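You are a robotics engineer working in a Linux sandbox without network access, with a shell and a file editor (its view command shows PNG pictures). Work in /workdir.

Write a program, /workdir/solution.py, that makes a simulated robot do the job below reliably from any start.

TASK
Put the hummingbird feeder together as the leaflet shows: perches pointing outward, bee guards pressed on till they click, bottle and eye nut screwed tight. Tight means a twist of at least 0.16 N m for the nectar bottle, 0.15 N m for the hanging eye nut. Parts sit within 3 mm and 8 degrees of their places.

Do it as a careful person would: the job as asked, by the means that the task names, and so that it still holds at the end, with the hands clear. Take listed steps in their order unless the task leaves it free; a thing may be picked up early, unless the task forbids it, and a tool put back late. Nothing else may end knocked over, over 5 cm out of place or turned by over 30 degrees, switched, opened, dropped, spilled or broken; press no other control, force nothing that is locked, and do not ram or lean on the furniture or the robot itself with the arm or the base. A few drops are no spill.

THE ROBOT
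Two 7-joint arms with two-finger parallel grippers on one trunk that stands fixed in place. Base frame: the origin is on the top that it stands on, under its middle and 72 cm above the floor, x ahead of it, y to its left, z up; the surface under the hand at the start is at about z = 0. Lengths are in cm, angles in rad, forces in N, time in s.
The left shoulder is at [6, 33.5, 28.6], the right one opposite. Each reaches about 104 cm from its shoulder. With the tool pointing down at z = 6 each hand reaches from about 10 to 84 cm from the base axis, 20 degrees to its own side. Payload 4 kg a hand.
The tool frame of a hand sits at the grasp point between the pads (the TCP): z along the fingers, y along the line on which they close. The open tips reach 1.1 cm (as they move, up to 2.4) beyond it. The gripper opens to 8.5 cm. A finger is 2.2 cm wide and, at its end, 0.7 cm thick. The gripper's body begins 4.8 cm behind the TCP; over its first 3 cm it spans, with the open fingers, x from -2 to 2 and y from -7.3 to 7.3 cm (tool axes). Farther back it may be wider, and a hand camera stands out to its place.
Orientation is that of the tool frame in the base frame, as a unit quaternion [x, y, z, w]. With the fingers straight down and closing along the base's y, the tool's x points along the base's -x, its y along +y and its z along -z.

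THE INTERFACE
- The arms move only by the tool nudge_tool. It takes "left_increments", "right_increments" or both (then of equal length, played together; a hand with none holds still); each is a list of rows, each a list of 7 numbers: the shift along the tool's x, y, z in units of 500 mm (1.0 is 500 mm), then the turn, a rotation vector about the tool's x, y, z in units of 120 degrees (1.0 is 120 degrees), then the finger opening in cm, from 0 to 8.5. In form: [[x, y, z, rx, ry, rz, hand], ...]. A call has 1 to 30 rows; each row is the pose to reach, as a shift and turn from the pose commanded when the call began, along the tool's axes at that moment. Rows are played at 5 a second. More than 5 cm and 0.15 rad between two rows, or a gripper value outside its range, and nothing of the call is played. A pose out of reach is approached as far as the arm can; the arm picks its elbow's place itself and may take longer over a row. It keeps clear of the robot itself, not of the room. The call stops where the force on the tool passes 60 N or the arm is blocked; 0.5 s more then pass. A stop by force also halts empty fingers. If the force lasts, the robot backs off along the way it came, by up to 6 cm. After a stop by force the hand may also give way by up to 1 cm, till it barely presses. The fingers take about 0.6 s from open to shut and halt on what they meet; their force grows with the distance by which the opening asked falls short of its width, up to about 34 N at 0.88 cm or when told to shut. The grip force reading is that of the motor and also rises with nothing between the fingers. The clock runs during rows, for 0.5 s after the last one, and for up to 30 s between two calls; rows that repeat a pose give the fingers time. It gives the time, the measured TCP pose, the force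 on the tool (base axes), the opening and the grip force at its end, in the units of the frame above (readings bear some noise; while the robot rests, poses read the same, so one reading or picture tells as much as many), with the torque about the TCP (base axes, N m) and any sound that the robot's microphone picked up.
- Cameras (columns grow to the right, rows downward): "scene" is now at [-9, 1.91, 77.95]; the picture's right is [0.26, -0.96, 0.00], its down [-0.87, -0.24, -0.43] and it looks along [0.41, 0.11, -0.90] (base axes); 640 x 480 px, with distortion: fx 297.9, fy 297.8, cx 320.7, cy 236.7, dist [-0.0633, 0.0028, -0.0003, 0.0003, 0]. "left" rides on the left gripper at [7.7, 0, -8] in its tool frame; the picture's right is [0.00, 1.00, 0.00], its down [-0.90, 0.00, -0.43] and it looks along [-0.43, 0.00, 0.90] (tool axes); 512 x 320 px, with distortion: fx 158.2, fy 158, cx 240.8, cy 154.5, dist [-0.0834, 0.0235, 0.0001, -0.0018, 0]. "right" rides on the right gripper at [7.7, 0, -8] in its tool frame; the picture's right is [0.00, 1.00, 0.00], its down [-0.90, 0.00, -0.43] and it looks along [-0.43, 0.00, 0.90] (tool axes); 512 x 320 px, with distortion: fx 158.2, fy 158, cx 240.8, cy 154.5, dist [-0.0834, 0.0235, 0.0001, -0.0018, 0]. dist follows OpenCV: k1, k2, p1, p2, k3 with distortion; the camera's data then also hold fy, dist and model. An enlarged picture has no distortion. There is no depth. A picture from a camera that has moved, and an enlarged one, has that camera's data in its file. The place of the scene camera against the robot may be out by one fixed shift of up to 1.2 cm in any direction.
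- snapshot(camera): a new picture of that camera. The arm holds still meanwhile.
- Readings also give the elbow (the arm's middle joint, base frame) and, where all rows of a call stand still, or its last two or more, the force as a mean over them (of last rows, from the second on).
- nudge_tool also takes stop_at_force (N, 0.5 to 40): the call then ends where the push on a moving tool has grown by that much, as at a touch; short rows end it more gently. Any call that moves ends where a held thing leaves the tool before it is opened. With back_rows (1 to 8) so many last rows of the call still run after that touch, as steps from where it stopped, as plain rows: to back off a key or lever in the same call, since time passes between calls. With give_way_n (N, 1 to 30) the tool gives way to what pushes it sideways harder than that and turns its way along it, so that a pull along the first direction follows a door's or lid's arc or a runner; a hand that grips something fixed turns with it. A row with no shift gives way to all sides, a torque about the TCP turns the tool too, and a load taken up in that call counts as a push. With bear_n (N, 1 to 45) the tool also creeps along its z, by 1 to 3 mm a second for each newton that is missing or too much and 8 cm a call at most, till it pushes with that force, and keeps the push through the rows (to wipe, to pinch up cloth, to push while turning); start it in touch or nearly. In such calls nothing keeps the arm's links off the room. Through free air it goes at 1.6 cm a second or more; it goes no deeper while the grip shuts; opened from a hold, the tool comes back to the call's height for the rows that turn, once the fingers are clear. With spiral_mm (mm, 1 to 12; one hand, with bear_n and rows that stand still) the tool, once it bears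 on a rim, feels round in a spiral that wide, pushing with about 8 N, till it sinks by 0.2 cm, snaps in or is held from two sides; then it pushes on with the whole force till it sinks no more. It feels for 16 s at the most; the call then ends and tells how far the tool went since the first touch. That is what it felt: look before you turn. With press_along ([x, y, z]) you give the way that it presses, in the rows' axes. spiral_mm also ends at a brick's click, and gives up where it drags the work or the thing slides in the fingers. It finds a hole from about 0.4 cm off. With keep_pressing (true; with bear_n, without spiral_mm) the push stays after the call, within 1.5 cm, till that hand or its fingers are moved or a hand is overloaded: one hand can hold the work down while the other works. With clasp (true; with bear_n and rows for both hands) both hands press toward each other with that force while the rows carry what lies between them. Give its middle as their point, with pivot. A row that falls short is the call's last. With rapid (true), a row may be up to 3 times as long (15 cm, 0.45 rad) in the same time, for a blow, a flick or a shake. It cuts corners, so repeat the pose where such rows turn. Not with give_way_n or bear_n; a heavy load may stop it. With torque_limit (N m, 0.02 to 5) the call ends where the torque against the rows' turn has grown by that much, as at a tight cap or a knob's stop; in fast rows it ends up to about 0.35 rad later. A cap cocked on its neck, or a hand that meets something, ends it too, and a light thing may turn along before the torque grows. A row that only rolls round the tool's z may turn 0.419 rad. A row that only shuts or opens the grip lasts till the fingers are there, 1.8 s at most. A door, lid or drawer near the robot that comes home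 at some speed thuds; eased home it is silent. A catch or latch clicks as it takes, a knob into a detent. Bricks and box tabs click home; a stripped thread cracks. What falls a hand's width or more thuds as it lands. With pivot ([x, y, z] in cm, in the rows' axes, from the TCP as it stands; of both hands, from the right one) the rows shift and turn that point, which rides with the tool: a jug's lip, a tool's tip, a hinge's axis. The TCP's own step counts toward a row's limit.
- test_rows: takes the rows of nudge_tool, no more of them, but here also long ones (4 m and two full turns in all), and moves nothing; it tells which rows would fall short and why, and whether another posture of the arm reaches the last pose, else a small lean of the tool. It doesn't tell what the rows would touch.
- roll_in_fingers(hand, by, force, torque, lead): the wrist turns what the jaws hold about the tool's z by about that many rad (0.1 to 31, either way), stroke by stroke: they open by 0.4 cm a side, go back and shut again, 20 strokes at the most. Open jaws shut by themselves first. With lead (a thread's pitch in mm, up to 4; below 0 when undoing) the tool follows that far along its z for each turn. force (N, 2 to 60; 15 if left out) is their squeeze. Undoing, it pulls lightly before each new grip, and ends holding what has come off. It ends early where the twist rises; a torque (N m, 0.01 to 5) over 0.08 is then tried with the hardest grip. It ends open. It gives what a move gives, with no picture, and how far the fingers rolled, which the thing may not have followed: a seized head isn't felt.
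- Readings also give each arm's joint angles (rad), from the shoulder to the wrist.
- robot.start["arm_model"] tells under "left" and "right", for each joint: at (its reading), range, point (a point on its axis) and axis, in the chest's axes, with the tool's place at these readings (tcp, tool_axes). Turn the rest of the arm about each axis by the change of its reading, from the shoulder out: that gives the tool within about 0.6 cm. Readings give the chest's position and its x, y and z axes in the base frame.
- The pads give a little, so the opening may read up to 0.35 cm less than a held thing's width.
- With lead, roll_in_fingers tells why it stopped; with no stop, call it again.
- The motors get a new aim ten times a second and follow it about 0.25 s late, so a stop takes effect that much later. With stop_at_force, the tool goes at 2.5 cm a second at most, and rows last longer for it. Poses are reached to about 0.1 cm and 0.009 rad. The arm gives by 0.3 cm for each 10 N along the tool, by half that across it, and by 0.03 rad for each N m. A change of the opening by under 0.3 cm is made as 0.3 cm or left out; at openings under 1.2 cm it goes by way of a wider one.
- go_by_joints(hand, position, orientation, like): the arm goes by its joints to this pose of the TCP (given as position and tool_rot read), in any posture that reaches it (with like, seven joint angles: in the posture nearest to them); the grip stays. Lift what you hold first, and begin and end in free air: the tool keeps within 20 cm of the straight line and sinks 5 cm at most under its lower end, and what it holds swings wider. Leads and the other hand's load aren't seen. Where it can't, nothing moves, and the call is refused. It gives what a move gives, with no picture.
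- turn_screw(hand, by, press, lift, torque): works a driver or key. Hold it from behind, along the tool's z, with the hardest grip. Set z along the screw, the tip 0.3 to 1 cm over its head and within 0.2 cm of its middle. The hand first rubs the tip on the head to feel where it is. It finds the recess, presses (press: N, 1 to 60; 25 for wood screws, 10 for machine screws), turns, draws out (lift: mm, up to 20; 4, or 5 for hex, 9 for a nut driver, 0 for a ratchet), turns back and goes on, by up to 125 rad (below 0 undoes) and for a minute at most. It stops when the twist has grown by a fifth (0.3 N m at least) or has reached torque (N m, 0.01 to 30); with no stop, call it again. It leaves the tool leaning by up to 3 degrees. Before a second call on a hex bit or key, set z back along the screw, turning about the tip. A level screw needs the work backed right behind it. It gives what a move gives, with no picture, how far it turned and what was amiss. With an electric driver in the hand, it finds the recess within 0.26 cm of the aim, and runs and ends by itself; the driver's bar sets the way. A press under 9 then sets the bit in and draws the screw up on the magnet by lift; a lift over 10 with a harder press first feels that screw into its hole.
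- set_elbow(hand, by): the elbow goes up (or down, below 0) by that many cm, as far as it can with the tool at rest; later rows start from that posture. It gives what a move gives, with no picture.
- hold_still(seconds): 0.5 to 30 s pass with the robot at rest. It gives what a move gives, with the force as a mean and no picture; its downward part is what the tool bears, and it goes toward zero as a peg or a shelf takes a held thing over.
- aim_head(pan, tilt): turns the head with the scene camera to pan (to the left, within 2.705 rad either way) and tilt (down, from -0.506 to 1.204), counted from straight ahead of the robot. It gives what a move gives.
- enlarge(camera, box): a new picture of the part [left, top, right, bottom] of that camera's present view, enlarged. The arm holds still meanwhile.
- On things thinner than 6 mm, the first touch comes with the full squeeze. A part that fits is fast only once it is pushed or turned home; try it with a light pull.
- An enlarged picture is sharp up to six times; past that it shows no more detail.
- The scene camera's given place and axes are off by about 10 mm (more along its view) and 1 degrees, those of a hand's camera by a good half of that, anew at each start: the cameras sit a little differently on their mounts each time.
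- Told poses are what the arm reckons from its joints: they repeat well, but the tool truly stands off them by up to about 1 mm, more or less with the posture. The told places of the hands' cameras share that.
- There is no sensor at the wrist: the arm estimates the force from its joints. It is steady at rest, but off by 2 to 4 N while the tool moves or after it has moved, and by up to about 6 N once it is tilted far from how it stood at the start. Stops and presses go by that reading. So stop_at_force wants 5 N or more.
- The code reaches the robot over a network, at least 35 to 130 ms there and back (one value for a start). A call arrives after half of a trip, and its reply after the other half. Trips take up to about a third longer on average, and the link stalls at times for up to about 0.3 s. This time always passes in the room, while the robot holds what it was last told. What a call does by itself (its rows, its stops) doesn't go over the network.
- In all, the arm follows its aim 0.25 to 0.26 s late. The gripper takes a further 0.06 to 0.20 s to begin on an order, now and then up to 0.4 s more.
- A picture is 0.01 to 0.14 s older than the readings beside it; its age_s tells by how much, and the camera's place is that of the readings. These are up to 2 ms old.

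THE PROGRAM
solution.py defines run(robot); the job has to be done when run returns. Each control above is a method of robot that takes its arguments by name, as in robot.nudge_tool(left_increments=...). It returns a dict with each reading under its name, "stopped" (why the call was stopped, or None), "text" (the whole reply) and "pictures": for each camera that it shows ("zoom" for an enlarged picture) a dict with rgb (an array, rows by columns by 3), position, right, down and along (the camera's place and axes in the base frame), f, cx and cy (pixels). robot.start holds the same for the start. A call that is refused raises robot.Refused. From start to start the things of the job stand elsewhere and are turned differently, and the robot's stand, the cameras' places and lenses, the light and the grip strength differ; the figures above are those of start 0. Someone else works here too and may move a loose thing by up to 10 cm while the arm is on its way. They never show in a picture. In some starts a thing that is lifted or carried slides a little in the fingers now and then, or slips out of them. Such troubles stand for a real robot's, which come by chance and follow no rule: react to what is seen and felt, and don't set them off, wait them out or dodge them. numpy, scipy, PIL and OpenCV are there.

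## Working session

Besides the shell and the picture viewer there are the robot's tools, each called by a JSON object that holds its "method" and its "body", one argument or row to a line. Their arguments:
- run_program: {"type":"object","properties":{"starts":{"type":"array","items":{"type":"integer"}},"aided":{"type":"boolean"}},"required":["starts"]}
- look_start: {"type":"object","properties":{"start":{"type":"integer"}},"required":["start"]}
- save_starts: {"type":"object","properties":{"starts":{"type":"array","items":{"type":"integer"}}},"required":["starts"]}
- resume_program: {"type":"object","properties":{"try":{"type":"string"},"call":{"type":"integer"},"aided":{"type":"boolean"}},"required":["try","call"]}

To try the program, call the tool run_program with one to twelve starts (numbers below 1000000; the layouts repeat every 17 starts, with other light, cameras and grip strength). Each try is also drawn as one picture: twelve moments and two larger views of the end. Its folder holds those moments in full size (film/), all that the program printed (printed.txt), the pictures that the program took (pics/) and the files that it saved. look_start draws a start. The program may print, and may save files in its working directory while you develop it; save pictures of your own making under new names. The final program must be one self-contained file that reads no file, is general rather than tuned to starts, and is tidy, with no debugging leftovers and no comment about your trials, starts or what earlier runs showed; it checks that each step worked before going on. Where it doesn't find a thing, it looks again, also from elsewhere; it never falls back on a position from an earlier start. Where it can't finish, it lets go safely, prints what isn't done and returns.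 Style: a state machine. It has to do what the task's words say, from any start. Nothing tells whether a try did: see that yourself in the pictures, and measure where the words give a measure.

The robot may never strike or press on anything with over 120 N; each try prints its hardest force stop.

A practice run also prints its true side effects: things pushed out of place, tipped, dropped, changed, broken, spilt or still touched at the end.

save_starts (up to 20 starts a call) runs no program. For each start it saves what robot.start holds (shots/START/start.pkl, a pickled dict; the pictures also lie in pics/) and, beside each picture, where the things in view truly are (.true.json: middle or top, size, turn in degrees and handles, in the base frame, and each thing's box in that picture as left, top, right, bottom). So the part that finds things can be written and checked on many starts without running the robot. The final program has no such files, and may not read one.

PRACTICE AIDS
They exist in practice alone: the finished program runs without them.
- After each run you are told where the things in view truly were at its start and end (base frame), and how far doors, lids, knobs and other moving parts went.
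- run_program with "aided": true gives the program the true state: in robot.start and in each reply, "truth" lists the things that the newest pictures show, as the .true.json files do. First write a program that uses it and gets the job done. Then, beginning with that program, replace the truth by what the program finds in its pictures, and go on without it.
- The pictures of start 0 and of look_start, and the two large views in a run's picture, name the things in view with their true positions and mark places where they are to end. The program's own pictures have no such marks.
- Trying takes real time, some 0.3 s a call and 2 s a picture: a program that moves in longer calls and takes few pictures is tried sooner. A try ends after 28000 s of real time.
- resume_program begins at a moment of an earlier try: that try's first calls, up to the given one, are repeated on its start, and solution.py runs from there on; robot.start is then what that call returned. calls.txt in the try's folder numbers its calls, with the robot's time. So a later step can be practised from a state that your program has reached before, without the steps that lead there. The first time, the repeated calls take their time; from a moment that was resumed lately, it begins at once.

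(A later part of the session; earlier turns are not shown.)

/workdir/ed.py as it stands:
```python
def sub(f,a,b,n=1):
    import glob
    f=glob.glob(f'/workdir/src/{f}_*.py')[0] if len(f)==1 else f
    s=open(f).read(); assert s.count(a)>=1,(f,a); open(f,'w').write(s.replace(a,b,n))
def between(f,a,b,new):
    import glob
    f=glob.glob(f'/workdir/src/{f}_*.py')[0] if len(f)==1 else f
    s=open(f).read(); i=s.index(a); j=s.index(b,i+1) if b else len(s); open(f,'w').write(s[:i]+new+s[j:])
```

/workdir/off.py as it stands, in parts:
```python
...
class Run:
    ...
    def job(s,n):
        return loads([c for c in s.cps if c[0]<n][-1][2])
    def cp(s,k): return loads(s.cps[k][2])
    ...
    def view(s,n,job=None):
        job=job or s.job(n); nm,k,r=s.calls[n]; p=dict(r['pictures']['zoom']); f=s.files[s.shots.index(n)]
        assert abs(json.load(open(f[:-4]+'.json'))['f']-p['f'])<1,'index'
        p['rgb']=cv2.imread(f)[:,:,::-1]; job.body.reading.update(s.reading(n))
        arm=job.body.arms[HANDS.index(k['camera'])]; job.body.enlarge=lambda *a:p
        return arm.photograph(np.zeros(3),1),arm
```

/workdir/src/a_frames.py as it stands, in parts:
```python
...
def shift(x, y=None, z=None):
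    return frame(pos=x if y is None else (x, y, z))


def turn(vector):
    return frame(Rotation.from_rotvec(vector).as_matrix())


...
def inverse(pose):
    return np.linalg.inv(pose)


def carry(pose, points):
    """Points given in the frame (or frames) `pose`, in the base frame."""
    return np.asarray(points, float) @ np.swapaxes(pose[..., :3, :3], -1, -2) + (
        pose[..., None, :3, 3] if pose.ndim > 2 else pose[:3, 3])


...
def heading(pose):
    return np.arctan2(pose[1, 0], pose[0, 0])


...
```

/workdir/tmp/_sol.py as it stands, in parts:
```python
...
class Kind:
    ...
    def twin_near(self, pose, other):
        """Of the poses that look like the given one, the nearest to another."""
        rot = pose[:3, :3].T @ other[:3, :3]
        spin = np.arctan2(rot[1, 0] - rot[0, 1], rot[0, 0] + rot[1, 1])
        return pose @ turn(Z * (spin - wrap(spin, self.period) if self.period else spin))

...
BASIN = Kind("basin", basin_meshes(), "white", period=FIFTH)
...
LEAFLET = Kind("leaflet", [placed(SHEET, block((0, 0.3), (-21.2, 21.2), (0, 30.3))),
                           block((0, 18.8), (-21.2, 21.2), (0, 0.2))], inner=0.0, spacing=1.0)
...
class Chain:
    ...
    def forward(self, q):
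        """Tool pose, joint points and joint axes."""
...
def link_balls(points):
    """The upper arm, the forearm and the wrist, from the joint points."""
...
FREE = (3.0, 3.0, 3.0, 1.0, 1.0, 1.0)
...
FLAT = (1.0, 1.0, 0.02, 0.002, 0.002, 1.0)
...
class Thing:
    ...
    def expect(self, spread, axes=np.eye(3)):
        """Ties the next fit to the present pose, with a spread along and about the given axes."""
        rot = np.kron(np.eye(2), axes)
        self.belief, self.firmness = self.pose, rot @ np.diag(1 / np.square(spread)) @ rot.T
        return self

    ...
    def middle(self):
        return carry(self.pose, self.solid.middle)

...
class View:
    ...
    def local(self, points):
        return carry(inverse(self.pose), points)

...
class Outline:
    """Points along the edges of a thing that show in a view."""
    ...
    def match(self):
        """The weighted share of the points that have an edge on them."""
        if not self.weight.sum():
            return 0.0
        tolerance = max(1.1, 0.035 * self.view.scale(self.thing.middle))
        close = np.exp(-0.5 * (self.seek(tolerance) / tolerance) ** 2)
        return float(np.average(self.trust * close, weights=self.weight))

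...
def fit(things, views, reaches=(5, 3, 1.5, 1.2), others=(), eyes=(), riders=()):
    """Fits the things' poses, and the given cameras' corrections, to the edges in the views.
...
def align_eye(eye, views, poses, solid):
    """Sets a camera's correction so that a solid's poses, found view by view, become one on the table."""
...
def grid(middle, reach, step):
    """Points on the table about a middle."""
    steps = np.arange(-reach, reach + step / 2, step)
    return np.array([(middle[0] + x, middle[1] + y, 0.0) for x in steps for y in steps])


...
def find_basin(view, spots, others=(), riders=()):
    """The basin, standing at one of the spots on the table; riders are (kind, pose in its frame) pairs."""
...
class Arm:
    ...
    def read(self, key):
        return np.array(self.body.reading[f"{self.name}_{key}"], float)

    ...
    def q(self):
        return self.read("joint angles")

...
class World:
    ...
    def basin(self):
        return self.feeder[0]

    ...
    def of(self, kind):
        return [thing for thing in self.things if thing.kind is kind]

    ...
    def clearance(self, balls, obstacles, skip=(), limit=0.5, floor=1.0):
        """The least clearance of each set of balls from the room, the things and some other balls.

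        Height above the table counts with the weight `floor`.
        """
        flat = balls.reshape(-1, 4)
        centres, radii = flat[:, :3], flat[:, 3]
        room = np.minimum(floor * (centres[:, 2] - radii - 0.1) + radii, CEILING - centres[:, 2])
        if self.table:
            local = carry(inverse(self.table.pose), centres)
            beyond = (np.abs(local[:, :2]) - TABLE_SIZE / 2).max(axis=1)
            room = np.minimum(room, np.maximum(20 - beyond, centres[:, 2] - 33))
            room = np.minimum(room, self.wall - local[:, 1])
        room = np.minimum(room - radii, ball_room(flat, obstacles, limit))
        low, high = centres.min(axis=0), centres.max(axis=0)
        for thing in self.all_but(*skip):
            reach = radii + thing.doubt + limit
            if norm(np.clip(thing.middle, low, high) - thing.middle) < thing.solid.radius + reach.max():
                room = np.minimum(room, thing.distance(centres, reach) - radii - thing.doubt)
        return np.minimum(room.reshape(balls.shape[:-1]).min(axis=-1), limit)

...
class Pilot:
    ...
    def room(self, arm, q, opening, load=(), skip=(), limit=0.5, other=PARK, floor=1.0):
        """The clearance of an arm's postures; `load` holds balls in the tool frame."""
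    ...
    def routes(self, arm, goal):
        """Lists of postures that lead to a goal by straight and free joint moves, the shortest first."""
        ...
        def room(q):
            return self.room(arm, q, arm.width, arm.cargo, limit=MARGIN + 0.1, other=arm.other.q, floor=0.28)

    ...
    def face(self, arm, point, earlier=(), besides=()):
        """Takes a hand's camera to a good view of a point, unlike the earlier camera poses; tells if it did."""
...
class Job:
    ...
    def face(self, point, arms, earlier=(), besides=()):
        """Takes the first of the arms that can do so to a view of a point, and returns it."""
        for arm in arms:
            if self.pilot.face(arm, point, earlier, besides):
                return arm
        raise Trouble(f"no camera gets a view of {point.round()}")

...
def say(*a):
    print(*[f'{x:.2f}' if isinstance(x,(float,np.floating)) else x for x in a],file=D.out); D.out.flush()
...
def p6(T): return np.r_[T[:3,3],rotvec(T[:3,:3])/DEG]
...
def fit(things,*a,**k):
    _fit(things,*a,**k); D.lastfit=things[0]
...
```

```bash
cd /workdir && cat > tmp/c2.py <<'E'
exec(open('off.py').read())
R=Run('012_start13')
for ns in ((16,20,24,28),(44,48,52,58),(76,80,84,88),(92,96,100,104)):
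    j=R.job(ns[0]); basin=j.world.basin; views=[];poses=[]
    for n in ns:
        v,arm=R.view(n,j); views.append(v)
        found=find_basin(v,grid(basin.middle,6,.4)); s0=found.score
        fit([found.expect(FREE)],[v],(5,3,2,1.2))
        poses.append(BASIN.twin_near(found.pose,basin.pose)); say(n,arm.name,p6(poses[-1]),s0,found.score, 'q',arm.q)
        basin.pose = shift(*found.middle[:2], 0) @ turn(Z * heading(poses[-1]))
    basin.pose = align_eye(arm.eye, views, poses, BASIN.solid); say('aligned',p6(arm.eye.fix),p6(basin.pose))
    fit([basin.expect(FLAT)], views, (4, 2, 1.2), eyes=[arm.eye]); say('fit',p6(arm.eye.fix),p6(basin.pose),basin.score,np.array([Outline(v,basin).match() for v in views]))
E
python tmp/c2.py
```

```text
16 right [47.79 -6.44 -1.01  0.33 -1.91  0.11] 0.37 0.52 q [ 0.6   0.44 -0.01  1.75  0.15  0.81  2.44]
20 right [48.59 -5.18 -0.65  0.8  -0.33 -0.52] 0.47 0.77 q [-0.09  0.6  -0.05  1.88 -0.79  0.88  2.21]
24 right [49.71 -6.28 -0.14 -0.02 -3.81 -0.12] 0.36 0.50 q [ 0.51  0.71 -0.    1.26 -0.09  1.32 -0.48]
28 right [49.3  -7.16 -0.39 -1.09 -1.99 -8.88] 0.31 0.43 q [ 0.16  0.75  0.    1.34 -0.5   1.3  -1.  ]
aligned [-0.22  0.51 -0.13 -1.11  0.26  2.01] [48.73 -6.4   0.    0.    0.   -3.81]
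fit [ 0.12  0.87 -0.84 -0.46 -0.38  0.76] [48.61 -6.37 -0.02  0.06 -0.   -1.26] 0.76 [0.77 0.76 0.79 0.78]
44 right [48.61 -6.41 -0.01  0.33 -0.1  -1.3 ] 0.79 0.78 q [ 0.44  0.58  0.    1.51 -0.15  1.16 -0.9 ]
48 right [48.61 -6.36 -0.08 -0.03 -0.02 -1.26] 0.77 0.77 q [ 0.6   0.67 -0.02  1.34  0.17  1.24  0.89]
52 right [48.56 -6.36 -0.04  0.3  -0.07 -1.18] 0.79 0.79 q [ 0.85  0.38 -0.02  2.05  0.89  0.52  1.52]
58 right [48.5  -6.37 -0.    0.31  0.1  -1.23] 0.77 0.77 q [ 0.23  0.34 -0.04  2.13  2.23 -0.45  1.58]
aligned [-0.03  0.95 -0.84 -0.32  0.09  0.15] [48.56 -6.39  0.    0.    0.   -0.49]
fit [ 0.08  0.94 -0.83 -0.37 -0.29  0.54] [48.57 -6.38 -0.    0.1  -0.02 -1.02] 0.76 [0.77 0.77 0.78 0.75]
76 left [48.8  -5.94  0.17  0.29 -0.42 -0.37] 0.73 0.81 q [ 0.81  0.66 -0.07  1.36  0.2   1.02  2.18]
80 left [48.37 -6.09  0.02  0.2   0.31 -0.59] 0.78 0.80 q [ 0.2   0.64 -0.04  1.8  -0.89  0.77  2.02]
84 left [48.52 -6.43  0.15 -0.08  0.37 -0.38] 0.75 0.80 q [ 0.67  0.87  0.    0.95 -0.11  1.46 -0.64]
88 left [48.79 -6.43  0.16 -0.25  0.12 -0.33] 0.75 0.80 q [ 0.38  0.8   0.    1.25 -0.56  1.23 -1.19]
aligned [-0.13 -0.04  0.06  0.31 -0.28  0.09] [48.64 -6.22  0.    0.    0.   -0.62]
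fit [-0.11 -0.04  0.03  0.27 -0.36  0.21] [48.65 -6.2   0.05  0.03  0.01 -0.75] 0.75 [0.79 0.77 0.78 0.8 ]
92 right [48.81 -6.48 -0.33  0.43  1.38 -0.07] 0.58 0.80 q [ 0.64  0.55 -0.    1.56  0.19  0.97  1.87]
96 right [48.37 -6.47 -0.34  1.1  -1.24 -0.05] 0.56 0.78 q [ 0.56  0.7   0.01  1.28 -0.01  1.34 -0.02]
100 right [48.47 -6.17 -0.33 -0.92 -1.11 -0.12] 0.55 0.78 q [ 0.47  0.62  0.04  1.43 -0.22  1.12 -1.39]
104 right [48.75 -6.16 -0.35  1.03 -0.79 -0.12] 0.51 0.57 q [ 0.23  0.36  0.    2.09 -0.89  0.48 -1.57]
aligned [ 0.03  1.2  -0.78  0.14  0.    0.22] [48.57 -6.4   0.    0.    0.   -0.59]
fit [ 0.13  0.99 -0.83 -0.25 -0.37  0.61] [48.59 -6.36 -0.01  0.08 -0.04 -1.11] 0.75 [0.8  0.78 0.76 0.74]
```

```bash
cd /workdir && cat > tmp/c3.py <<'E'
exec(open('off.py').read())
for run,k,n in (('012_start13',2,29),('012_start13',5,60),('012_start13',8,113)):
    R=Run(run); j=R.cp(k); w=j.world; arm=j.body.arms[0]
    say(run,'table',p6(w.table.pose),'wall',w.wall,'shoulders',carry(inverse(w.table.pose),[a.chain.shoulder for a in j.body.arms]).ravel(),'leaflet',p6(w.of(LEAFLET)[0].pose),w.of(LEAFLET)[0].doubt,'q',arm.q, 'room',j.pilot.room(arm,arm.q[None],arm.width,limit=3))
    tried=[]
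    def travel(a,q):
        r=next(j.pilot.routes(a,q),None); say('  goal',q,r and len(r)); return False
    j.pilot.travel=travel
    j.pilot.face(arm,w.basin.middle,[],[w.basin])
    tools,points,_=arm.chain.forward(arm.q[None]); L=link_balls(points)[0]
    say(np.c_[carry(inverse(w.table.pose),L[:,:3]),L[:,3]])
E
python tmp/c3.py; grep -v 'None$' runs/012_start4/log.txt | grep -v ' more ' | grep -v 'track_feeder True' | cut -c1-170 | grep -B3 -A3 'TROUBLE' | head -60
```

```text
012_start13 table [45.28 -0.22 -0.01 -0.03  0.27 -0.75] wall 41.72 shoulders [-39.87  33.22  28.41 -38.98 -33.85  28.38] leaflet [39.56 19.15  0.    0.01  0.07 96.75] 3.00 q [-0.07 -0.1  -0.05  0.99 -0.02  1.51  2.45] room [2.03]
  goal [ 0.8   0.67 -0.    1.33  0.15  1.02  2.27] None
  goal [ 0.83  0.73 -0.    1.23  0.19  1.15  1.72] None
  goal [ 0.24  0.63  0.    1.83 -0.93  0.77  2.05] None
  goal [0.82 0.8  0.   1.09 0.17 1.31 1.22] None
  goal [ 0.76  0.64 -0.    1.39  0.05  0.93  2.88] None
  goal [ 0.43  0.73 -0.6   1.38  0.53  1.02  2.54] None
[[-41.39  33.08  43.06   6.6 ]
 [-41.95  33.04  48.5    6.6 ]
 [-42.5   32.99  53.95   6.6 ]
 [-43.05  32.94  59.39   6.6 ]
 [-43.6   32.89  64.83   6.6 ]
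 [-44.15  32.84  70.27   6.6 ]
 [-39.26  32.87  74.22   5.4 ]
 [-35.34  32.89  77.37   5.4 ]
 [-31.42  32.91  80.53   5.4 ]
 [-27.5   32.93  83.69   5.4 ]
 [-23.59  32.95  86.84   5.4 ]
 [-19.67  32.97  90.     5.4 ]
 [-14.    33.    83.84   4.6 ]
 [ -8.34  33.03  77.68   4.6 ]]
012_start13 table [45.39 -1.07 -0.   -0.07  0.2  -0.82] wall 42.49 shoulders [-39.99  33.99  28.48 -39.03 -33.08  28.39] leaflet [39.67 18.64  0.02 -0.04  0.09 96.85] 3.00 q [-0.07 -0.1  -0.05  1.   -0.02  1.49  2.47] room [2.05]
  goal [ 0.   -0.1   0.    1.    0.    1.5   1.56] 2
[0] #0 t=0 cpu=2 survey 
[1] #12 t=7 cpu=19 calibrate 
TROUBLE no camera gets a view of [53. -6.  2.]
[2] #25 t=62 cpu=37 recover 
[3] #25 t=62 cpu=37 survey 
[4] #36 t=68 cpu=53 calibrate 
TROUBLE no camera gets a view of [54. -4.  2.]
[5] #37 t=84 cpu=56 recover 
[6] #37 t=84 cpu=56 survey 
[7] #48 t=90 cpu=71 calibrate 
TROUBLE no camera gets a view of [54. -4.  2.]
[8] #49 t=106 cpu=75 recover 
[9] #49 t=106 cpu=75 survey 
[10] #60 t=112 cpu=90 calibrate 
TROUBLE no camera gets a view of [54. -4.  2.]
[11] #61 t=128 cpu=93 recover 
[12] #61 t=128 cpu=93 survey 
[13] #72 t=134 cpu=106 calibrate Traceback (most recent call last):
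  File "/workdir/tmp/c3.py", line 9, in <module>
    j.pilot.face(arm,w.basin.middle,[],[w.basin])
    ~~~~~~~~~~~~^^^^^^^^^^^^^^^^^^^^^^^^^^^^^^^^^
  File "/workdir/tmp/_sol.py", line 1831, in face
    self.park(arm.other)
    ~~~~~~~~~^^^^^^^^^^^
  File "/workdir/tmp/_sol.py", line 1822, in park
    raise Trouble(f"the {arm.name} arm finds no way back")
Trouble: the right arm finds no way back
```

```bash
cd /workdir && python - <<'E'
exec(open('ed.py').read())
sub('h',"room = np.minimum(room, self.wall - local[:, 1])","room = np.minimum(room, 6 * (self.wall - local[:, 1] - radii) + radii)")
E
grep -v 'None$' runs/012_start13/log.txt | grep -v ' more ' | grep -v 'track_feeder True' | cut -c1-170 | sed -n '216,330p'
```

```text
[123] #505 t=983 cpu=314 make_plan ant moat [68.02  0.91 -0.16] tilt 2 s 0.47
   transfer right seat 0 0 2.03 lean 2>0 w 5.3 open 7.1 7.1 to [48.81 -6.2  15.39] tilt 0
[124] #505 t=983 cpu=316 pick 
   509 track True [-0.23 -0.34  0.01 -1.9  -0.98  1.17] z -0.24 s 0.44
[125] #513 t=1001 cpu=316 carry 
   516 measure_load True [ 0.03  0.01  0.16 -0.39 -0.68 -0.01] s 0.51 w 5.28 y 0.01
[126] #517 t=1006 cpu=318 insert 
   520 measure_load True [-0.01 -0.01  0.08  0.1   0.49  0.09] s 0.51 w 5.28 y 0.00
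    local [0.05 0.12 0.01] 0.00 0.00
   522 nudge_tool stopped in row 27 (right hand): the force on the tool changed by as much as was asked; the commanded pose now  
    release at [0.04 0.02 0.26]
[127] #524 t=1020 cpu=319 verify 
   527 seated True [ 0.02 -0.1  -0.02 -2.42 -0.3  -0.01] s 0.71 seen 0.94
[128] #527 t=1022 cpu=320 choose 
[129] #527 t=1022 cpu=320 look eye nut [90.28  0.11  1.48] tilt 109 s 0.62
[130] #535 t=1040 cpu=326 make_plan eye nut [90.96  0.52  1.9 ] tilt 110 s 0.46
   transfer right aside 0 0 0.30 lean 60>61 w 2.37 open 4.2 4.2 to [24.39  1.02  1.48] tilt 109
[131] #535 t=1040 cpu=328 pick 
   540 track True [-0.07 -0.6  -0.04  0.67 -0.07 -0.91] z 0.36 s 0.52
[132] #540 t=1052 cpu=329 make_plan eye nut [90.89 -0.09  1.86] tilt 110 s 0.52
   transfer right aside 0 0 0.14 lean 50>51 w 2.37 open 4.2 4.2 to [ 48.96 -31.6    1.48] tilt 109
[133] #540 t=1052 cpu=329 pick 
   544 track True [ 0.05  0.05 -0.02 -0.16  0.31  0.53] z 0.32 s 0.55
[134] #548 t=1063 cpu=329 carry 
   549 go_by_joints stopped (right hand): the held thing left the tool; the commanded pose is now the measured one {'stopped (right hand)': 'the held thing left the tool;
TROUBLE the right arm was stopped on its way: stopped (right hand): the held thing left the tool; the commanded pose is now the measured one
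[135] #549 t=1065 cpu=330 recover 
[136] #554 t=1074 cpu=331 choose 
[137] #554 t=1074 cpu=331 search 
[138] #557 t=1080 cpu=333 choose 
[139] #557 t=1080 cpu=333 search 
[140] #560 t=1085 cpu=335 choose 
[141] #560 t=1085 cpu=335 search 
[142] #563 t=1090 cpu=337 choose 
[143] #563 t=1090 cpu=337 resurvey 
[144] #574 t=1096 cpu=343 choose 
[145] #574 t=1096 cpu=343 search 
[146] #577 t=1110 cpu=344 choose 
[147] #577 t=1110 cpu=344 look eye nut [95.4   3.11  1.48] tilt 109 s 0.48
[148] #584 t=1128 cpu=349 make_plan eye nut [95.07  3.13  1.71] tilt 109 s 0.80
   transfer right aside 0 0 0.14 lean 70>40 w 2.37 open 4.2 4.2 to [26.  -0.   0.7] tilt 0
[149] #584 t=1128 cpu=349 pick 
   590 track True [-0.07 -0.5  -0.36 -5.49  5.35  0.36] z -0.03 s 0.41
[150] #590 t=1145 cpu=350 make_plan eye nut [95.    2.63  1.35] tilt 102 s 0.41
   transfer right aside 0 0 0.16 lean 62>40 w 2.87 open 4.7 4.7 to [26. -0. -0.] tilt 0
[151] #590 t=1145 cpu=350 pick 
   594 track True [-0.04 -0.03 -0.1  -1.84  0.97  0.2 ] z -0.09 s 0.44
TROUBLE the grip on the eye nut is not as planned
[152] #599 t=1157 cpu=351 recover 
[153] #599 t=1157 cpu=351 choose 
[154] #599 t=1157 cpu=351 look eye nut [94.96  2.6   1.25] tilt 100 s 0.44
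[155] #602 t=1161 cpu=353 choose 
[156] #602 t=1161 cpu=353 look eye nut [96.75  2.8   1.38] tilt 109 s 0.56
[157] #605 t=1166 cpu=354 choose 
[158] #605 t=1166 cpu=354 look eye nut [96.73  2.81  1.45] tilt 110 s 0.49
[159] #613 t=1181 cpu=359 make_plan eye nut [96.77  3.08  1.01] tilt 108 s 0.59
[160] #613 t=1181 cpu=360 choose 
[161] #613 t=1181 cpu=360 look eye nut [96.77  3.08  1.01] tilt 108 s 0.59
[162] #616 t=1196 cpu=361 choose 
[163] #616 t=1196 cpu=361 search 
[164] #619 t=1201 cpu=364 choose 
[165] #619 t=1201 cpu=364 search 
[166] #622 t=1207 cpu=366 choose 
[167] #622 t=1207 cpu=366 search 
[168] #625 t=1216 cpu=370 choose 
[169] #625 t=1216 cpu=370 search 
[170] #628 t=1225 cpu=371 choose 
[171] #628 t=1225 cpu=371 search 
[172] #631 t=1230 cpu=373 choose 
[173] #631 t=1230 cpu=373 search 
[174] #634 t=1235 cpu=375 choose 
[175] #634 t=1235 cpu=375 search 
[176] #637 t=1241 cpu=376 choose 
[177] #637 t=1241 cpu=376 search 
[178] #641 t=1250 cpu=377 choose 
[179] #641 t=1250 cpu=377 search 
[180] #644 t=1255 cpu=377 choose 
[181] #644 t=1255 cpu=378 search 
[182] #647 t=1259 cpu=379 choose 
[183] #647 t=1259 cpu=379 resurvey 
[184] #658 t=1264 cpu=384 choose 
[185] #658 t=1264 cpu=384 search 
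[186] #662 t=1278 cpu=385 choose 
[187] #662 t=1278 cpu=385 search 
[188] #665 t=1283 cpu=386 choose 
[189] #665 t=1283 cpu=386 search 
[190] #668 t=1289 cpu=387 choose 
[191] #668 t=1289 cpu=387 search 
[192] #675 t=1307 cpu=390 choose 
[193] #675 t=1307 cpu=390 search 
[194] #682 t=1322 cpu=392 choose 
[195] #682 t=1322 cpu=392 search 
[196] #686 t=1330 cpu=393 choose 
[197] #686 t=1330 cpu=393 search 
[198] #689 t=1341 cpu=394 choose 
[199] #689 t=1341 cpu=394 search 
[200] #692 t=1346 cpu=395 choose 
[201] #692 t=1346 cpu=395 search 
[202] #698 t=1371 cpu=404 choose 
[203] #698 t=1371 cpu=404 search 
[204] #702 t=1377 cpu=406 choose 
[205] #702 t=1377 cpu=406 search 
[206] #707 t=1388 cpu=407 choose 
[207] #707 t=1388 cpu=407 resurvey 
[208] #720 t=1397 cpu=415 choose 
[209] #720 t=1397 cpu=415 search 
[210] #723 t=1409 cpu=416 choose 
[211] #723 t=1409 cpu=416 look eye nut [95.5   2.94  1.48] tilt 109 s 0.45
[212] #726 t=1417 cpu=417 choose 
[213] #726 t=1417 cpu=417 search 
[214] #730 t=1425 cpu=418 choose 
[215] #730 t=1425 cpu=418 search 
[216] #736 t=1438 cpu=420 choose 
[217] #736 t=1438 cpu=420 search 
[218] #740 t=1445 cpu=421 choose 
```

```bash
cd /workdir && grep -v 'None$' runs/012_start4/log.txt | grep -v ' more ' | grep -v 'track_feeder True' | cut -c1-150 | sed -n '18,175p'
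```

```text
[13] #72 t=134 cpu=106 calibrate 
[14] #111 t=256 cpu=141 take_stock 
[15] #111 t=256 cpu=151 choose 
[16] #111 t=256 cpu=151 look cover [85.85 -6.86 -0.03] tilt 0 s 0.67
[17] #116 t=276 cpu=154 make_plan cover [85.95 -6.88 -0.06] tilt 0 s 0.88
[18] #116 t=276 cpu=154 look perch [84.32  0.52  1.2 ] tilt 24 s 0.57
[19] #123 t=289 cpu=161 make_plan perch [84.27  0.4   1.34] tilt 17 s 0.66
   transfer right aside 0 0 2.82 lean 37>44 w 1.3 open 3.1 3.1 to [36.42 15.    1.2 ] tilt 24
[20] #123 t=289 cpu=164 pick 
   127 track True [-0.    0.   -0.07 -0.68  0.29  0.17] z 0.05 s 0.69
[21] #131 t=306 cpu=164 carry 
  REFUSED go_by_joints it found no way there; nothing moved
   138 measure_load True [-0.14  0.   -0.1  -0.73 -1.08  1.05] s 0.71 w 1.28 y 0.08
[22] #138 t=327 cpu=165 set_down 
[23] #142 t=334 cpu=165 choose 
[24] #142 t=334 cpu=165 look cover [85.96 -6.91 -0.1 ] tilt 0 s 0.82
[25] #146 t=341 cpu=168 make_plan cover [85.64 -6.65 -0.06] tilt 0 s 0.78
   transfer right seat 0 0 6.86 lean 20>20 w 4.6 open 6.4 6.4 to [52.78 -5.78  2.01] tilt 0
[26] #146 t=341 cpu=175 pick 
   150 track True [-0.09  0.01  0.    0.49 -0.31  0.06] z -0.13 s 0.86
[27] #154 t=367 cpu=176 carry 
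   158 measure_load True [-0.07  0.04  0.01 -0.09  0.1   0.24] s 0.84 w 4.6 y 0.06
[28] #159 t=376 cpu=177 insert 
   162 measure_load True [ 0.    0.01  0.    0.07 -0.12 -0.01] s 0.83 w 4.6 y 0.07
    release at [ 0.07  0.06 -0.09]
[29] #166 t=389 cpu=177 verify 
   169 seated True [ 0.01  0.01 -0.04  0.5  -0.19  0.15] s 0.88 seen 0.86
[30] #169 t=390 cpu=178 choose 
[31] #169 t=390 cpu=178 look flower [33.83  6.67  0.  ] tilt 0 s 0.78
[32] #173 t=395 cpu=183 make_plan flower [33.75  6.74 -0.  ] tilt 0 s 0.87
   transfer right seat 0 0 2.10 lean 0>0 w 3.6 open 5.4 5.4 to [57.55 -4.67  2.39] tilt 0
[33] #173 t=395 cpu=185 pick 
   177 track True [0.   0.05 0.02 0.27 0.1  0.06] z 0.01 s 0.88
[34] #181 t=414 cpu=185 carry 
   185 measure_load True [-0.04  0.15 -0.02  0.29  0.33 -0.09] s 0.81 w 3.32 y 0.03
[35] #186 t=423 cpu=186 insert 
   189 measure_load True [-0.   -0.    0.01 -0.   -0.12  0.06] s 0.75 w 3.32 y 0.03
    local [-0.03  0.   -0.01] 0.76 0.56
   191 nudge_tool stopped in row 9 (right hand): the force on the tool changed by as much as was asked; the commanded pose now l 
   192 nudge_tool stopped in row 5 (right hand): it sank and bears again, or is held from two sides; the commanded pose is now t {'the right tool went
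    spiral [ 0.   -0.01  1.55] -> [-0.02 -0.05  0.02]
    release at [-0.02 -0.05  0.02]
[36] #194 t=437 cpu=187 verify 
   197 seated True [-0.01 -0.02  0.02 -0.12  0.58 -0.22] s 0.88 seen 0.91
[37] #197 t=438 cpu=188 choose 
[38] #197 t=438 cpu=188 look bee guard [54.05 11.1   1.18] tilt 117 s 0.57
[39] #201 t=443 cpu=190 make_plan bee guard [54.21 11.78  0.  ] tilt 0 s 0.81
   transfer right seat 0 0 3.06 lean 0>0 w 1.7 open 3.5 3.5 to [57.63 -4.54  3.37] tilt 0
[40] #201 t=443 cpu=193 pick 
   205 track True [ 0.01 -0.    0.03  0.04  0.26  0.3 ] z 0.03 s 0.86
[41] #209 t=459 cpu=194 carry 
   213 measure_load True [-0.08  0.07 -0.06 -0.04 -3.58  0.09] s 0.74 w 1.68 y 0.07
[42] #214 t=463 cpu=195 insert 
   217 measure_load True [-0.   -0.02 -0.    0.37 -0.46  0.5 ] s 0.73 w 1.68 y 0.06
    local [ 0.05 -0.04 -0.05] 0.77 0.33
   220 nudge_tool  {'the right tool went since the first touch': [-0.28, 0.04, -0.03]}
    spiral [ 0.11 -0.01  0.18] -> [-0.15  0.05  0.17]
    release at [-0.15  0.05  0.17]
[43] #222 t=491 cpu=196 verify 
   225 seated True [-0.    0.01 -0.01  0.14  0.27 -0.29] s 0.84 seen 1.00
[44] #225 t=492 cpu=197 press 
   231 nudge_tool  {'heard': 'snap'}
[45] #233 t=505 cpu=198 verify 
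   236 seated True [ 0.02  0.01  0.04  0.02  0.15 -0.67] s 0.86 seen 1.00
[46] #236 t=506 cpu=199 choose 
[47] #236 t=506 cpu=199 look perch [47.83 19.6   1.2 ] tilt 24 s 0.68
[48] #243 t=525 cpu=206 make_plan perch [48.38 19.72  1.29] tilt 23 s 0.86
   transfer right seat 0 0 1.24 lean 3>20 w 1.3 open 3.1 3.1 to [60.93 -3.76  1.83] tilt 0
[49] #243 t=525 cpu=207 pick 
   247 track True [ 0.01  0.01 -0.02 -0.19  0.25 -0.03] z 0.08 s 0.82
[50] #251 t=542 cpu=208 carry 
   255 measure_load True [-0.06  0.1  -0.02  0.32 -0.01  1.24] s 0.71 w 1.32 y 0.04
[51] #256 t=548 cpu=209 insert 
   259 measure_load True [-0.01 -0.    0.02 -0.24 -0.12 -0.12] s 0.69 w 1.32 y 0.05
    local [ 0.01 -0.02 -0.04] 0.78 0.78
   261 nudge_tool stopped in row 15 (right hand): the force on the tool changed by as much as was asked; the commanded pose now  
    release at [0.02 0.01 0.05]
[52] #263 t=560 cpu=210 verify 
   266 seated True [-0.03  0.03  0.15 -0.7   5.24 -0.05] s 0.81 seen 0.80
[53] #266 t=561 cpu=211 choose 
[54] #266 t=561 cpu=211 look bottle [39.22  0.53  2.65] tilt 89 s 0.57
[55] #270 t=568 cpu=213 make_plan bottle [39.39  0.83  2.06] tilt 86 s 0.75
   transfer right seat 0 0 5.37 lean 36>50 w 5.6 open 7.4 7.4 to [53.06 -5.18  1.95] tilt 0
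[56] #270 t=568 cpu=219 pick 
   275 track True [ 0.02 -0.24 -0.02 -0.57 -0.   -1.14] z -0.46 s 0.54
[57] #279 t=590 cpu=219 carry 
   284 measure_load True [-0.05  0.19 -0.16 -1.81  2.07 -1.02] s 0.55 w 5.56 y 0.12
[58] #285 t=602 cpu=221 insert 
   288 measure_load True [ 0.3  -0.02  0.08 -3.14 -0.76 -2.04] s 0.64 w 5.56 y 0.05
    local [-0.03  0.04  0.03] 0.75 0.60
   290 nudge_tool stopped in row 11 (right hand): the force on the tool changed by as much as was asked; the commanded pose now  
   291 nudge_tool  {'the right tool went since the first touch': [0.2, -0.62, -0.45]}
    spiral [0.   0.06 1.1 ] -> [ 0.02 -0.58  0.66]
    release at [ 0.02 -0.58  0.66]
[59] #293 t=630 cpu=222 verify 
   296 seated False [-0.81  1.1  -0.02  1.08  0.79 -0.  ] s 0.46 seen 0.99
   299 seated True [ 0.05 -0.01 -0.01  0.34 -0.13  0.  ] s 0.63 seen 1.00
[60] #299 t=637 cpu=224 screw 
     306 shut p [53.28 -5.82 14.78] q7 2.52 F [-0.4  0.4  0.6] T [-0.09 -0.15  0.05] w 5.56
   307 nudge_tool stopped in row 2 (right hand): the torque grew by the amount asked; the commanded pose is now the measured one 
     307 stroke 0.09 of 4.10 p [53.29 -5.85 14.77] q7 2.45 F [0.8 0.  1.1] T [-0.22  0.05  0.14] w 5.56
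     308 rest p [53.29 -5.84 14.77] q7 2.45 F [ 0.7 -0.1  1.3] T [-0.28  0.06  0.13] w 5.56
   313 track_feeder False [0. 0. 0. 0. 0. 0.] z -0.01 s [0.74 0.83]
     332 shut p [53.39 -5.83 14.49] q7 1.72 F [1.5 1.8 2.8] T [-0.27  0.23  0.08] w 5.56
   333 nudge_tool stopped in row 7 (right hand): the torque grew by the amount asked; the commanded pose is now the measured one 
     333 stroke 0.79 of 4.10 p [53.39 -5.8  14.45] q7 1.04 F [-1.  -0.9  1.5] T [-0.04 -0.13  0.1 ] w 5.56
     334 rest p [53.42 -5.8  14.45] q7 1.04 F [-0.8 -0.3  1.2] T [-0.02 -0.12  0.09] w 5.56
     356 shut p [53.47 -5.98 14.41] q7 0.41 F [1.  0.9 5.2] T [-0.07  0.19  0.05] w 5.56
   357 nudge_tool stopped in row 2 (right hand): the torque grew by the amount asked; the commanded pose is now the measured one 
     357 stroke 0.06 of 3.60 p [53.45 -5.99 14.41] q7 0.37 F [-0.4 -0.8  0.7] T [-0.01 -0.08  0.07] w 5.56
     358 rest p [53.46 -5.99 14.41] q7 0.37 F [-0.5 -1.2  0.4] T [-0.01 -0.1   0.07] w 5.56
[61] #379 t=732 cpu=238 verify 
   382 seated True [-0.03  0.    0.06  0.1  -0.28  0.  ] s 0.72 seen 1.00
[62] #382 t=733 cpu=239 choose 
[63] #382 t=733 cpu=239 look ant moat [26.35 20.23 -0.  ] tilt 0 s 0.83
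[64] #387 t=739 cpu=241 make_plan ant moat [26.15 19.58  0.09] tilt 0 s 0.68
   transfer right seat 0 0 2.30 lean 0>0 w 5.3 open 7.1 7.1 to [53.75 -5.76 15.41] tilt 0
[65] #387 t=739 cpu=244 pick 
   391 track True [-0.01 -0.04 -0.03 -0.08  0.04  0.42] z 0.06 s 0.64
[66] #395 t=755 cpu=244 carry 
   398 measure_load True [-0.14  0.06  0.06  0.22  0.07 -0.25] s 0.61 w 5.36 y 0.07
[67] #399 t=759 cpu=246 insert 
   402 measure_load True [-0.01  0.    0.02  0.02 -0.09  0.02] s 0.61 w 5.36 y 0.07
    local [0.06 0.07 0.02] 0.56 0.00
   404 nudge_tool stopped in row 5 (right hand): the force on the tool changed by as much as was asked; the commanded pose now l 
   405 nudge_tool stopped in row 5 (right hand): it sank and bears again, or is held from two sides; the commanded pose is now t {'the right tool went
    spiral [0.07 0.09 3.47] -> [0.07 0.01 0.43]
   410 measure_load True [-0.02 -0.   -0.   -0.01 -0.48  0.08] s 0.60 w 5.36 y 0.07
    local [-0.05  0.02  0.09] 0.72 0.00
   412 nudge_tool stopped in row 27 (right hand): the force on the tool changed by as much as was asked; the commanded pose now  
    release at [0.02 0.03 0.41]
[68] #414 t=785 cpu=248 verify 
   416 track_feeder False [ 0.  0.  0. -0.  0. -0.] z 0.05 s [0.74 0.83]
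   418 seated False [-0.26 -0.2   0.05 -2.69  2.54 -0.03] s 0.40 seen 0.97
   420 seated False [ 0.05  0.39  0.01  1.89 -1.41 -0.01] s 0.37 seen 0.96
[69] #420 t=794 cpu=251 reject 
[70] #420 t=794 cpu=251 look ant moat [53.98 -5.64 15.6 ] tilt 0 s 0.60
[71] #423 t=796 cpu=255 choose 
[72] #423 t=796 cpu=256 look ant moat [53.07  3.19  0.  ] tilt 0 s 0.69
[73] #426 t=804 cpu=267 choose 
[74] #426 t=804 cpu=267 search 
[75] #430 t=820 cpu=271 choose 
[76] #430 t=820 cpu=271 look ant moat [57.61  5.18 -0.  ] tilt 0 s 0.67
[77] #433 t=827 cpu=273 choose 
[78] #433 t=827 cpu=273 search 
[79] #436 t=831 cpu=275 choose 
[80] #436 t=831 cpu=275 search 
[81] #440 t=842 cpu=279 choose 
[82] #440 t=842 cpu=279 resurvey 
[83] #451 t=850 cpu=288 choose 
[84] #451 t=850 cpu=288 look ant moat [70.37 -7.38  0.  ] tilt 0 s 0.77
[85] #454 t=864 cpu=290 choose 
[86] #454 t=864 cpu=290 search 
[87] #457 t=869 cpu=292 choose 
[88] #457 t=869 cpu=292 search 
[89] #462 t=880 cpu=295 choose 
[90] #462 t=880 cpu=295 search 
[91] #465 t=890 cpu=297 choose 
```

```bash
cd /workdir && cat src/f_finding.py
```

```text
# ---------------------------------------------------------------- finding things

GOOD = 0.45


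def stitch(tiles, size=(1920, 1440)):
    """One picture made of enlarged parts of the same view, the middle one in the middle of the list."""
    def lens(picture):
        return np.array([[picture["f"], 0, picture["cx"]], [0, picture["f"], picture["cy"]], [0, 0, 1]])

    whole = dict(tiles[len(tiles) // 2], cx=size[0] / 2, cy=size[1] / 2, rgb=np.zeros((*size[::-1], 3), np.uint8))
    for tile in tiles:
        mapping = lens(whole) @ told_pose(whole)[:3, :3].T @ told_pose(tile)[:3, :3] @ np.linalg.inv(lens(tile))
        part = cv2.warpPerspective(np.ascontiguousarray(tile["rgb"]), mapping, size, borderMode=cv2.BORDER_REPLICATE)
        filled = cv2.warpPerspective(np.ones(tile["rgb"].shape[:2], np.uint8), mapping, size) > 0
        shared = filled & whole["rgb"].any(axis=2)
        gain = np.median((whole["rgb"][shared] + 1.0) / (part[shared] + 1.0)) if shared.sum() > 500 else 1.0
        whole["rgb"][filled] = np.clip(part[filled] * gain, 1, 255)
    return whole


def polygon(corners, step):
    """Points along a closed line, and its directions there."""
    corners = np.asarray(corners, float)
    sides = np.roll(corners, -1, axis=0) - corners
    counts = np.ceil(norm(sides) / step).astype(int)
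    points = [corner + np.outer((np.arange(n) + 0.5) / n, side) for corner, side, n in zip(corners, sides, counts)]
    return np.vstack(points), np.repeat(unit(sides), counts, axis=0)


def circle(radius, height, count=40):
    return [(radius * np.cos(a), radius * np.sin(a), height) for a in np.arange(count) * 2 * PI / count]


def grid(middle, reach, step):
    """Points on the table about a middle."""
    steps = np.arange(-reach, reach + step / 2, step)
    return np.array([(middle[0] + x, middle[1] + y, 0.0) for x in steps for y in steps])


def vote(view, line, spots, yaws, shrink, apart=5.0, count=4):
    """The poses on the table at which a line of edges agrees best with the picture."""
    field = np.pad(view.field(shrink) * np.isinf(view.depth[::shrink, ::shrink, None]), ((1, 1), (1, 1), (0, 0)))
    scores = np.zeros((len(yaws), len(spots)))
    offsets = (spots @ view.pose[:3, :3]).astype(np.float32)
    for row, yaw in zip(scores, yaws):
        points = view.local(carry(turn(Z * yaw), line[0])).astype(np.float32)
        for point, way in zip(points, carry(turn(Z * yaw), line[1]) @ view.pose[:3, :3]):
            local = offsets + point
            cells = np.clip(view.pixels(local) / shrink + 1.5, 0, np.array(field.shape[1::-1]) - 1).astype(int)
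            nx, ny = local[:, 1] * way[2] - local[:, 2] * way[1], local[:, 2] * way[0] - local[:, 0] * way[2]
            fx, fy = field[cells[:, 1], cells[:, 0]].T
            row += (fx * (nx * nx - ny * ny) + fy * 2 * nx * ny) / (nx * nx + ny * ny + 1e-9)
    poses = []
    while len(poses) < count and scores.max() > 0:
        yaw, spot = np.unravel_index(scores.argmax(), scores.shape)
        poses.append(shift(spots[spot]) @ turn(Z * yaws[yaw]))
        scores[:, norm(spots - spots[spot]) < apart] = 0
    return poses


def reaches_for(view, thing, doubt):
    """Search widths in pixels for a fit that starts up to `doubt` cm off."""
    scale = view.scale(thing.middle)
    return np.geomspace(max(doubt * scale, 2.0), max(0.03 * scale, 1.2), 4 if doubt * scale > 4 else 3)


def best_spin(view, thing, others, reach=0.4):
    """Turns a thing about its own z axis, and slides it, to where its edges agree best."""
    start, tried = thing.pose, []
    count = int(np.clip(thing.kind.period * thing.solid.radius / 0.35, 5, 16))
    for spin in wrap(np.arange(count) * thing.kind.period / count, thing.kind.period):
        thing.pose = start @ turn(Z * spin)
        tried.append((slide(view, thing, reach, others), thing.pose))
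    thing.pose = max(tried, key=lambda pair: pair[0])[1]


def find_table(view):
    corners = np.array([(-1, -1, 0), (1, -1, 0), (1, 1, 0), (-1, 1, 0)]) * np.r_[TABLE_SIZE / 2, 0]
    spots = grid((25, 0), 60, 2.5)
    spots = spots[(norm(spots) < 62) & (spots[:, 0] > -10)]
    coarse = view.around(view.on_level(view.size / 2, 0), 999, 3)
    tones = np.dstack(hues(coarse.rgb))

    def tones_at(points):
        return sample(tones, coarse.project(points[coarse.open_to(points)])[None])[0]

    grey = np.median(tones_at(grid((25, 0), 20, 2)), axis=0)
    tables = [Thing(TABLE, pose, 3.0) for pose in vote(view, polygon(corners, 7), spots, np.arange(0, PI, 2 * DEG), 12, count=6)]
    for table in tables:
        fit([table.expect((3, 3, 0.02, 0.001, 0.001, 0.1))], [coarse], (6, 4, 3))
        border = tones_at(np.vstack([carry(table.pose, polygon(corners - inset * np.sign(corners), 2)[0]) for inset in (3, 6)]))
        table.score *= table.seen * np.mean((np.abs(border - grey) < (0.07, 0.07, 0.6)).all(axis=1)) ** 3
    return max(tables, key=lambda table: table.score, default=None)


def on_table(table, points, margin=0.0):
    return (np.abs(carry(inverse(table.pose), points)[..., :2]) < TABLE_SIZE / 2 - margin).all(axis=-1)


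def find_leaflet(view, table):
    sheet = carry(SHEET, [(0, -21.2, 0), (0, 21.2, 0), (0, 21.2, 30.3), (0, -21.2, 30.3)])
    spots = grid(table.middle, 76, 1.5)
    spots = spots[on_table(table, spots, 8)]
    coarse = view.around(table.middle, 999, 4)
    found = []
    for back in heading(table.pose) + np.array([PI / 2, -PI / 2]):
        for pose in vote(view, polygon(sheet, 4), spots, back + np.arange(-45, 46, 3) * DEG, 9, count=3):
            found.append(Thing(LEAFLET, pose, 3.0))
            fit([found[-1].expect((3, 3, 0.02, 0.001, 0.001, 0.2))], [coarse], (6, 4, 2))
    printed = np.maximum(coarse.stain("red"), coarse.stain("green"))
    found = [thing for thing in found if printed[coarse.silhouette(shapes([thing]))].sum() > 100]
    return max(found, key=lambda thing: thing.score * thing.seen, default=None)


def find_basin(view, spots, others=(), riders=()):
    """The basin, standing at one of the spots on the table; riders are (kind, pose in its frame) pairs."""
    rim = polygon(circle(7.2, 2.35) if riders else circle(6.82, 2.0), 2)
    scale = view.scale(spots.mean(axis=0))
    found = []
    for pose in vote(view, rim, spots, [0.0], int(np.clip(0.5 * scale, 2, 14))):
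        basin = Thing(BASIN, pose)
        near = view.around(basin.middle, 12, 14)
        best_spin(near, basin, [*others, *(Thing(kind, pose @ seat) for kind, seat in riders if not seat[:2, 3].any())], 0.8)
        tops = [Thing(kind, basin.pose @ seat) for kind, seat in riders[:1]]
        fit([basin.expect(FLAT)], [near], reaches_for(near, basin, 0.3), others, riders=tops)
        basin.score = np.mean([thing.score * min(2 * thing.seen, 1) for thing in (basin, *tops)])
        found.append(basin)
    return max(found, key=lambda thing: thing.score, default=None)


def unexplained(view, colour, things):
    """The stain of a colour that none of the things accounts for, and the pixels that tell nothing."""
    rim = 1 + 0.2 * view.scale(view.on_level(view.size / 2, 0))
    painted = [(solid, thing.pose) for thing in things for paint, solid in thing.kind.paints if paint == colour]
    robot = np.isfinite(view.depth) | view.silhouette(view.screens, rim)
    taken = view.silhouette(painted, rim) | (robot & (colour == "white"))
    tall = [thing for thing in things if thing.kind not in (COVER, RACK, STAND, BASIN)]
    return view.stain(colour) * ~taken, taken | robot | view.silhouette(shapes(tall))


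def shadows(view, kind, spot, reach, others):
    """Poses about a spot whose silhouettes cover most of the unexplained stain, the likeliest first."""
    size = kind.solid.radius
    near = view.around(spot, size + reach + 1, min(14 / size, 0.8 / kind.spacing))
    stain, blank = (cv2.resize(np.float32(image), tuple(near.size), interpolation=cv2.INTER_AREA)
                    for image in unexplained(view.around(spot, size + reach + 1, 16), kind.colour, others))
    worth = np.where(blank > 0.5, 1.2 * stain - 0.2, 2 * stain - 1 + 0.4 * (kind is MOAT))
    half, span = int(1.25 * size * near.scale(spot)) + 2, int(reach * near.scale(spot)) + 1
    corner = np.rint(near.project(spot)).astype(int) - half - span
    cells = np.stack(np.meshgrid(*[np.arange(2 * (half + span) + 1)] * 2), -1) + corner
    worth = cv2.remap(worth, np.float32(cells), None, cv2.INTER_NEAREST, borderValue=-0.1)
    windows = np.lib.stride_tricks.sliding_window_view(worth, (2 * half + 1,) * 2).reshape((2 * span + 1) ** 2, -1)
    middles = carry(kind.attitudes, [kind.solid.middle])[:, 0]
    poses = kind.attitudes.copy()
    poses[:, :3, 3] += near.on_level(near.project(spot), middles[:, 2:]) - middles
    lens = np.column_stack([near.focal * np.eye(3, 2), np.r_[near.centre - near.project(spot) + half + 0.5, 1]])
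    cameras = np.float32(lens @ (inverse(near.pose) @ poses)[:, :3])
    cloud = np.float32(np.vstack([kind.solid.cloud.T, np.ones(len(kind.solid.cloud))]))
    stamps = np.zeros((len(poses), (2 * half + 1) ** 2), np.float32)
    for batch in np.array_split(np.arange(len(poses)), len(poses) // 100 + 1):
        rays = cameras[batch] @ cloud
        marks = np.clip(rays[:, :2] / np.maximum(rays[:, 2:], 1), 0, 2 * half).astype(np.int32)
        stamps[batch[:, None], marks[:, 1] * (2 * half + 1) + marks[:, 0]] = 1
    scores = stamps @ windows.T
    moves = np.column_stack(np.divmod(scores.argmax(axis=1), 2 * span + 1)[::-1]) - span
    places, scores = near.on_level(corner + half + span + moves, middles[:, 2:]), scores.max(axis=1)
    likely = scores > np.maximum(0.6 * scores.max(), 0.1 * stamps.sum(axis=1))
    return [(shift(places[k] - middles[k]) @ kind.attitudes[k], kind.ranks[k]) for k in np.argsort(-scores) if likely[k]]


def filled(view, thing, others):
    """How well a thing's silhouette and the stain of its colour agree."""
    near = view.around(thing.middle, thing.solid.radius + 1, 16)
    stain, blank = unexplained(near, thing.kind.colour, others)
    inside = near.silhouette([(thing.solid, thing.pose)])
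    about = cv2.dilate(np.uint8(inside), np.ones((2 * int(0.5 * near.scale(thing.middle)) + 1,) * 2, np.uint8)) > 0
    telling = inside & (~blank | (stain > 0.5))
    return stain[telling].sum() / (max(telling.sum(), 0.6 * inside.sum()) + 0.5 * stain[about & ~inside].sum() + 4)


def rate(view, thing, others):
    """How well a fitted thing explains a view, from 0 to 1."""
    colour = filled(view, thing, others) if view.open_to(thing.middle) else 0.0
    return thing.score * min(1.0, colour / 0.7) * min(1.0, thing.seen / 0.4)


def neighbours(things, point, reach):
    return [thing for thing in things if norm(thing.middle - point) < reach + thing.solid.radius]


def varied(hints, kind, count):
    """The likeliest of the hints that differ from each other, beginning with the ways of lying at rest."""
    long_axis = X if kind.period > PI else Z
    firsts = [hint for rank in (USUAL, RESTING) for hint in [hint for hint in hints if hint[1] == rank][:1]]
    chosen = []
    for pose, rank in firsts + hints[:300]:
        if len(chosen) < count and all(
                angle(pose[2, :3], other[2, :3]) + angle(pose[:3, :3] @ long_axis, other[:3, :3] @ long_axis) > 0.6
                for other, _ in chosen):
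            chosen.append((pose, rank))
    return chosen


def readings(view, kind, spot, reach, others, guesses=(), tries=4):
    """Things of a kind, in different attitudes, that might explain a view about a spot; their scores tell how well."""
    size = kind.solid.radius
    others = neighbours(others, spot, size + reach + 8)
    hints = varied(shadows(view, kind, spot, reach, others), kind, tries)
    view = view.around(spot, size + reach + 1.5, 24 if size < 4 else 12)
    for pose, rank in hints[:1] + [(guess, LEANING) for guess in guesses] + hints[1:]:
        thing = Thing(kind, pose)
        if size < 4 and view.scale(spot) < 14:
            thing.score = filled(view, thing, others) - (0.07, 0.18, 0.24)[rank]
        else:
            if 0 < kind.period < PI / 2:
                best_spin(view, thing, others, 0.3 + 0.04 * size)
            fit([thing.expect(FLAT if rank != LEANING and size > 4 else LOOSE)], [view],
                reaches_for(view, thing, 0.2 + 0.03 * size), others)
            thing = settled(view, thing, others)
            thing.score *= plausibility(thing)
        yield thing


def plausibility(thing):
    """Round parts are seldom found other than in their usual rest."""
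    unusual = thing.kind.period < PI and abs(thing.pose[2, 2] - thing.kind.rests[0][2, 2]) > 0.15
    return 0.92 if unusual else 1.0


def recognise(view, kind, spot, reach, others, guesses=(), tries=4):
    """The thing of a kind that best explains a view about a spot."""
    found = []
    for thing in readings(view, kind, spot, reach, others, guesses, tries):
        found.append(thing)
        if thing.score > 0.65 and kind.period < PI:
            break
    return max(found, key=lambda thing: thing.score, default=None)


def cross_check(own, other, thing, others):
    """Refits a thing that was found in its own view to agree with another; its score tells how well it does."""
    toward = own.pose[:3, 3] - thing.middle
    poses = [shift(toward * lift / toward[2]) @ thing.pose for lift in sorted(np.arange(-1.5, 3.6, 0.3), key=abs)]
    thing.pose = max(poses, key=lambda pose: filled(other, Thing(thing.kind, pose), others))
    views = [view.around(thing.middle, thing.solid.radius + 1, 24) for view in (own, other)]
    fit([thing.expect(LOOSE)], views, (8, 5, 3, 3), others)
    ratings = []
    for view in views:
        alone = Thing(thing.kind, thing.pose)
        fit([alone.expect((0.15, 0.15, 0.05, 0.02, 0.02, 0.03))], [view], (3, 2, 1.2), others)
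        ratings.append(rate(view, alone, others))
    thing.score = np.mean(ratings) * plausibility(thing)
    return thing


def best_of_both(first, second, found, others):
    """The reading of a found thing that best explains two views of it."""
    checked = []
    for own, other, reach in ((first, second, 0.5), (second, first, 2.0)):
        things = list(readings(own, found.kind, found.middle, reach, others, [found.pose] * (own is first), 5))
        checked += [cross_check(own, other, thing, others) for thing in sorted(things, key=lambda thing: -thing.score)[:3]]
    return max(checked, key=lambda thing: thing.score)


def lies_flat(thing):
    """Whether a thing rests on the bare table."""
    pose, tip = thing.kind.at_rest(thing.pose)
    return tip < 0.12 and norm(pose[:3, 3] - thing.pose[:3, 3]) < 0.25


def settled(view, thing, others):
    """The thing with its rating as score, laid flat on the table if that fits about as well."""
    thing.score = 0.9 * rate(view, thing, others)
    pose, tip = thing.kind.at_rest(thing.pose)
    if tip < 0.35:
        flat, eye = Thing(thing.kind, pose), view.pose[:3, 3]
        flat.pose = shift(eye + (thing.middle - eye) * (flat.middle - eye)[2] / (thing.middle - eye)[2] - flat.middle) @ pose
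        give = 0.003 if abs(pose[2, 2]) > 0.99 else 0.04
        fit([flat.expect((1, 1, 0.08, give, give, 1))], [view], reaches_for(view, flat, 0.12)[-2:], others)
        flat.score = rate(view, flat, others)
        if flat.score > thing.score:
            return flat
    return thing


def discover(view, kind, things, table):
    """New things of a kind in a view, and the spots of stain that stay unexplained."""
    middle = view.on_level(view.size / 2, 0)
    small = view.around(middle, 999, 2.5)
    stain = unexplained(view.around(middle, 999, 8), kind.colour, things)[0]
    ground = small.on_level(np.stack(np.meshgrid(*map(np.arange, small.size)), -1), 0.8)
    stain = cv2.resize(stain, tuple(small.size), interpolation=cv2.INTER_AREA) * on_table(table, ground, 1.0)
    size = kind.solid.radius
    found, odd = [], []
    for _ in range(2 * kind.count + 2):
        density = cv2.GaussianBlur(stain, (0, 0), min(0.5 * size, 2.0) * small.scale(middle))
        row, column = np.unravel_index(density.argmax(), density.shape)
        if density[row, column] < (0.09 if kind in (PERCH, NUT) else 0.16):
            break
        spot = ground[row, column]
        thing = recognise(view, kind, spot, 0.8 * size + 0.3, [*things, *found], tries=3)
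        if thing is not None and thing.score > GOOD and not clashes(thing, [*things, *found]):
            found.append(thing)
            stain[small.silhouette(shapes([thing]), 1) | (norm(ground - spot) < 0.4)] = 0
        else:
            odd.append(spot)
            stain[norm(ground - spot) < max(size, 2.0)] = 0
    return found, odd


def clashes(thing, others):
    """Whether much of a thing would lie in the same place as another."""
    return any(np.mean(other.distance(thing.cloud[::7], 0.3) < 0.2) > 0.45 for other in neighbours(others, thing.middle, 0))
```

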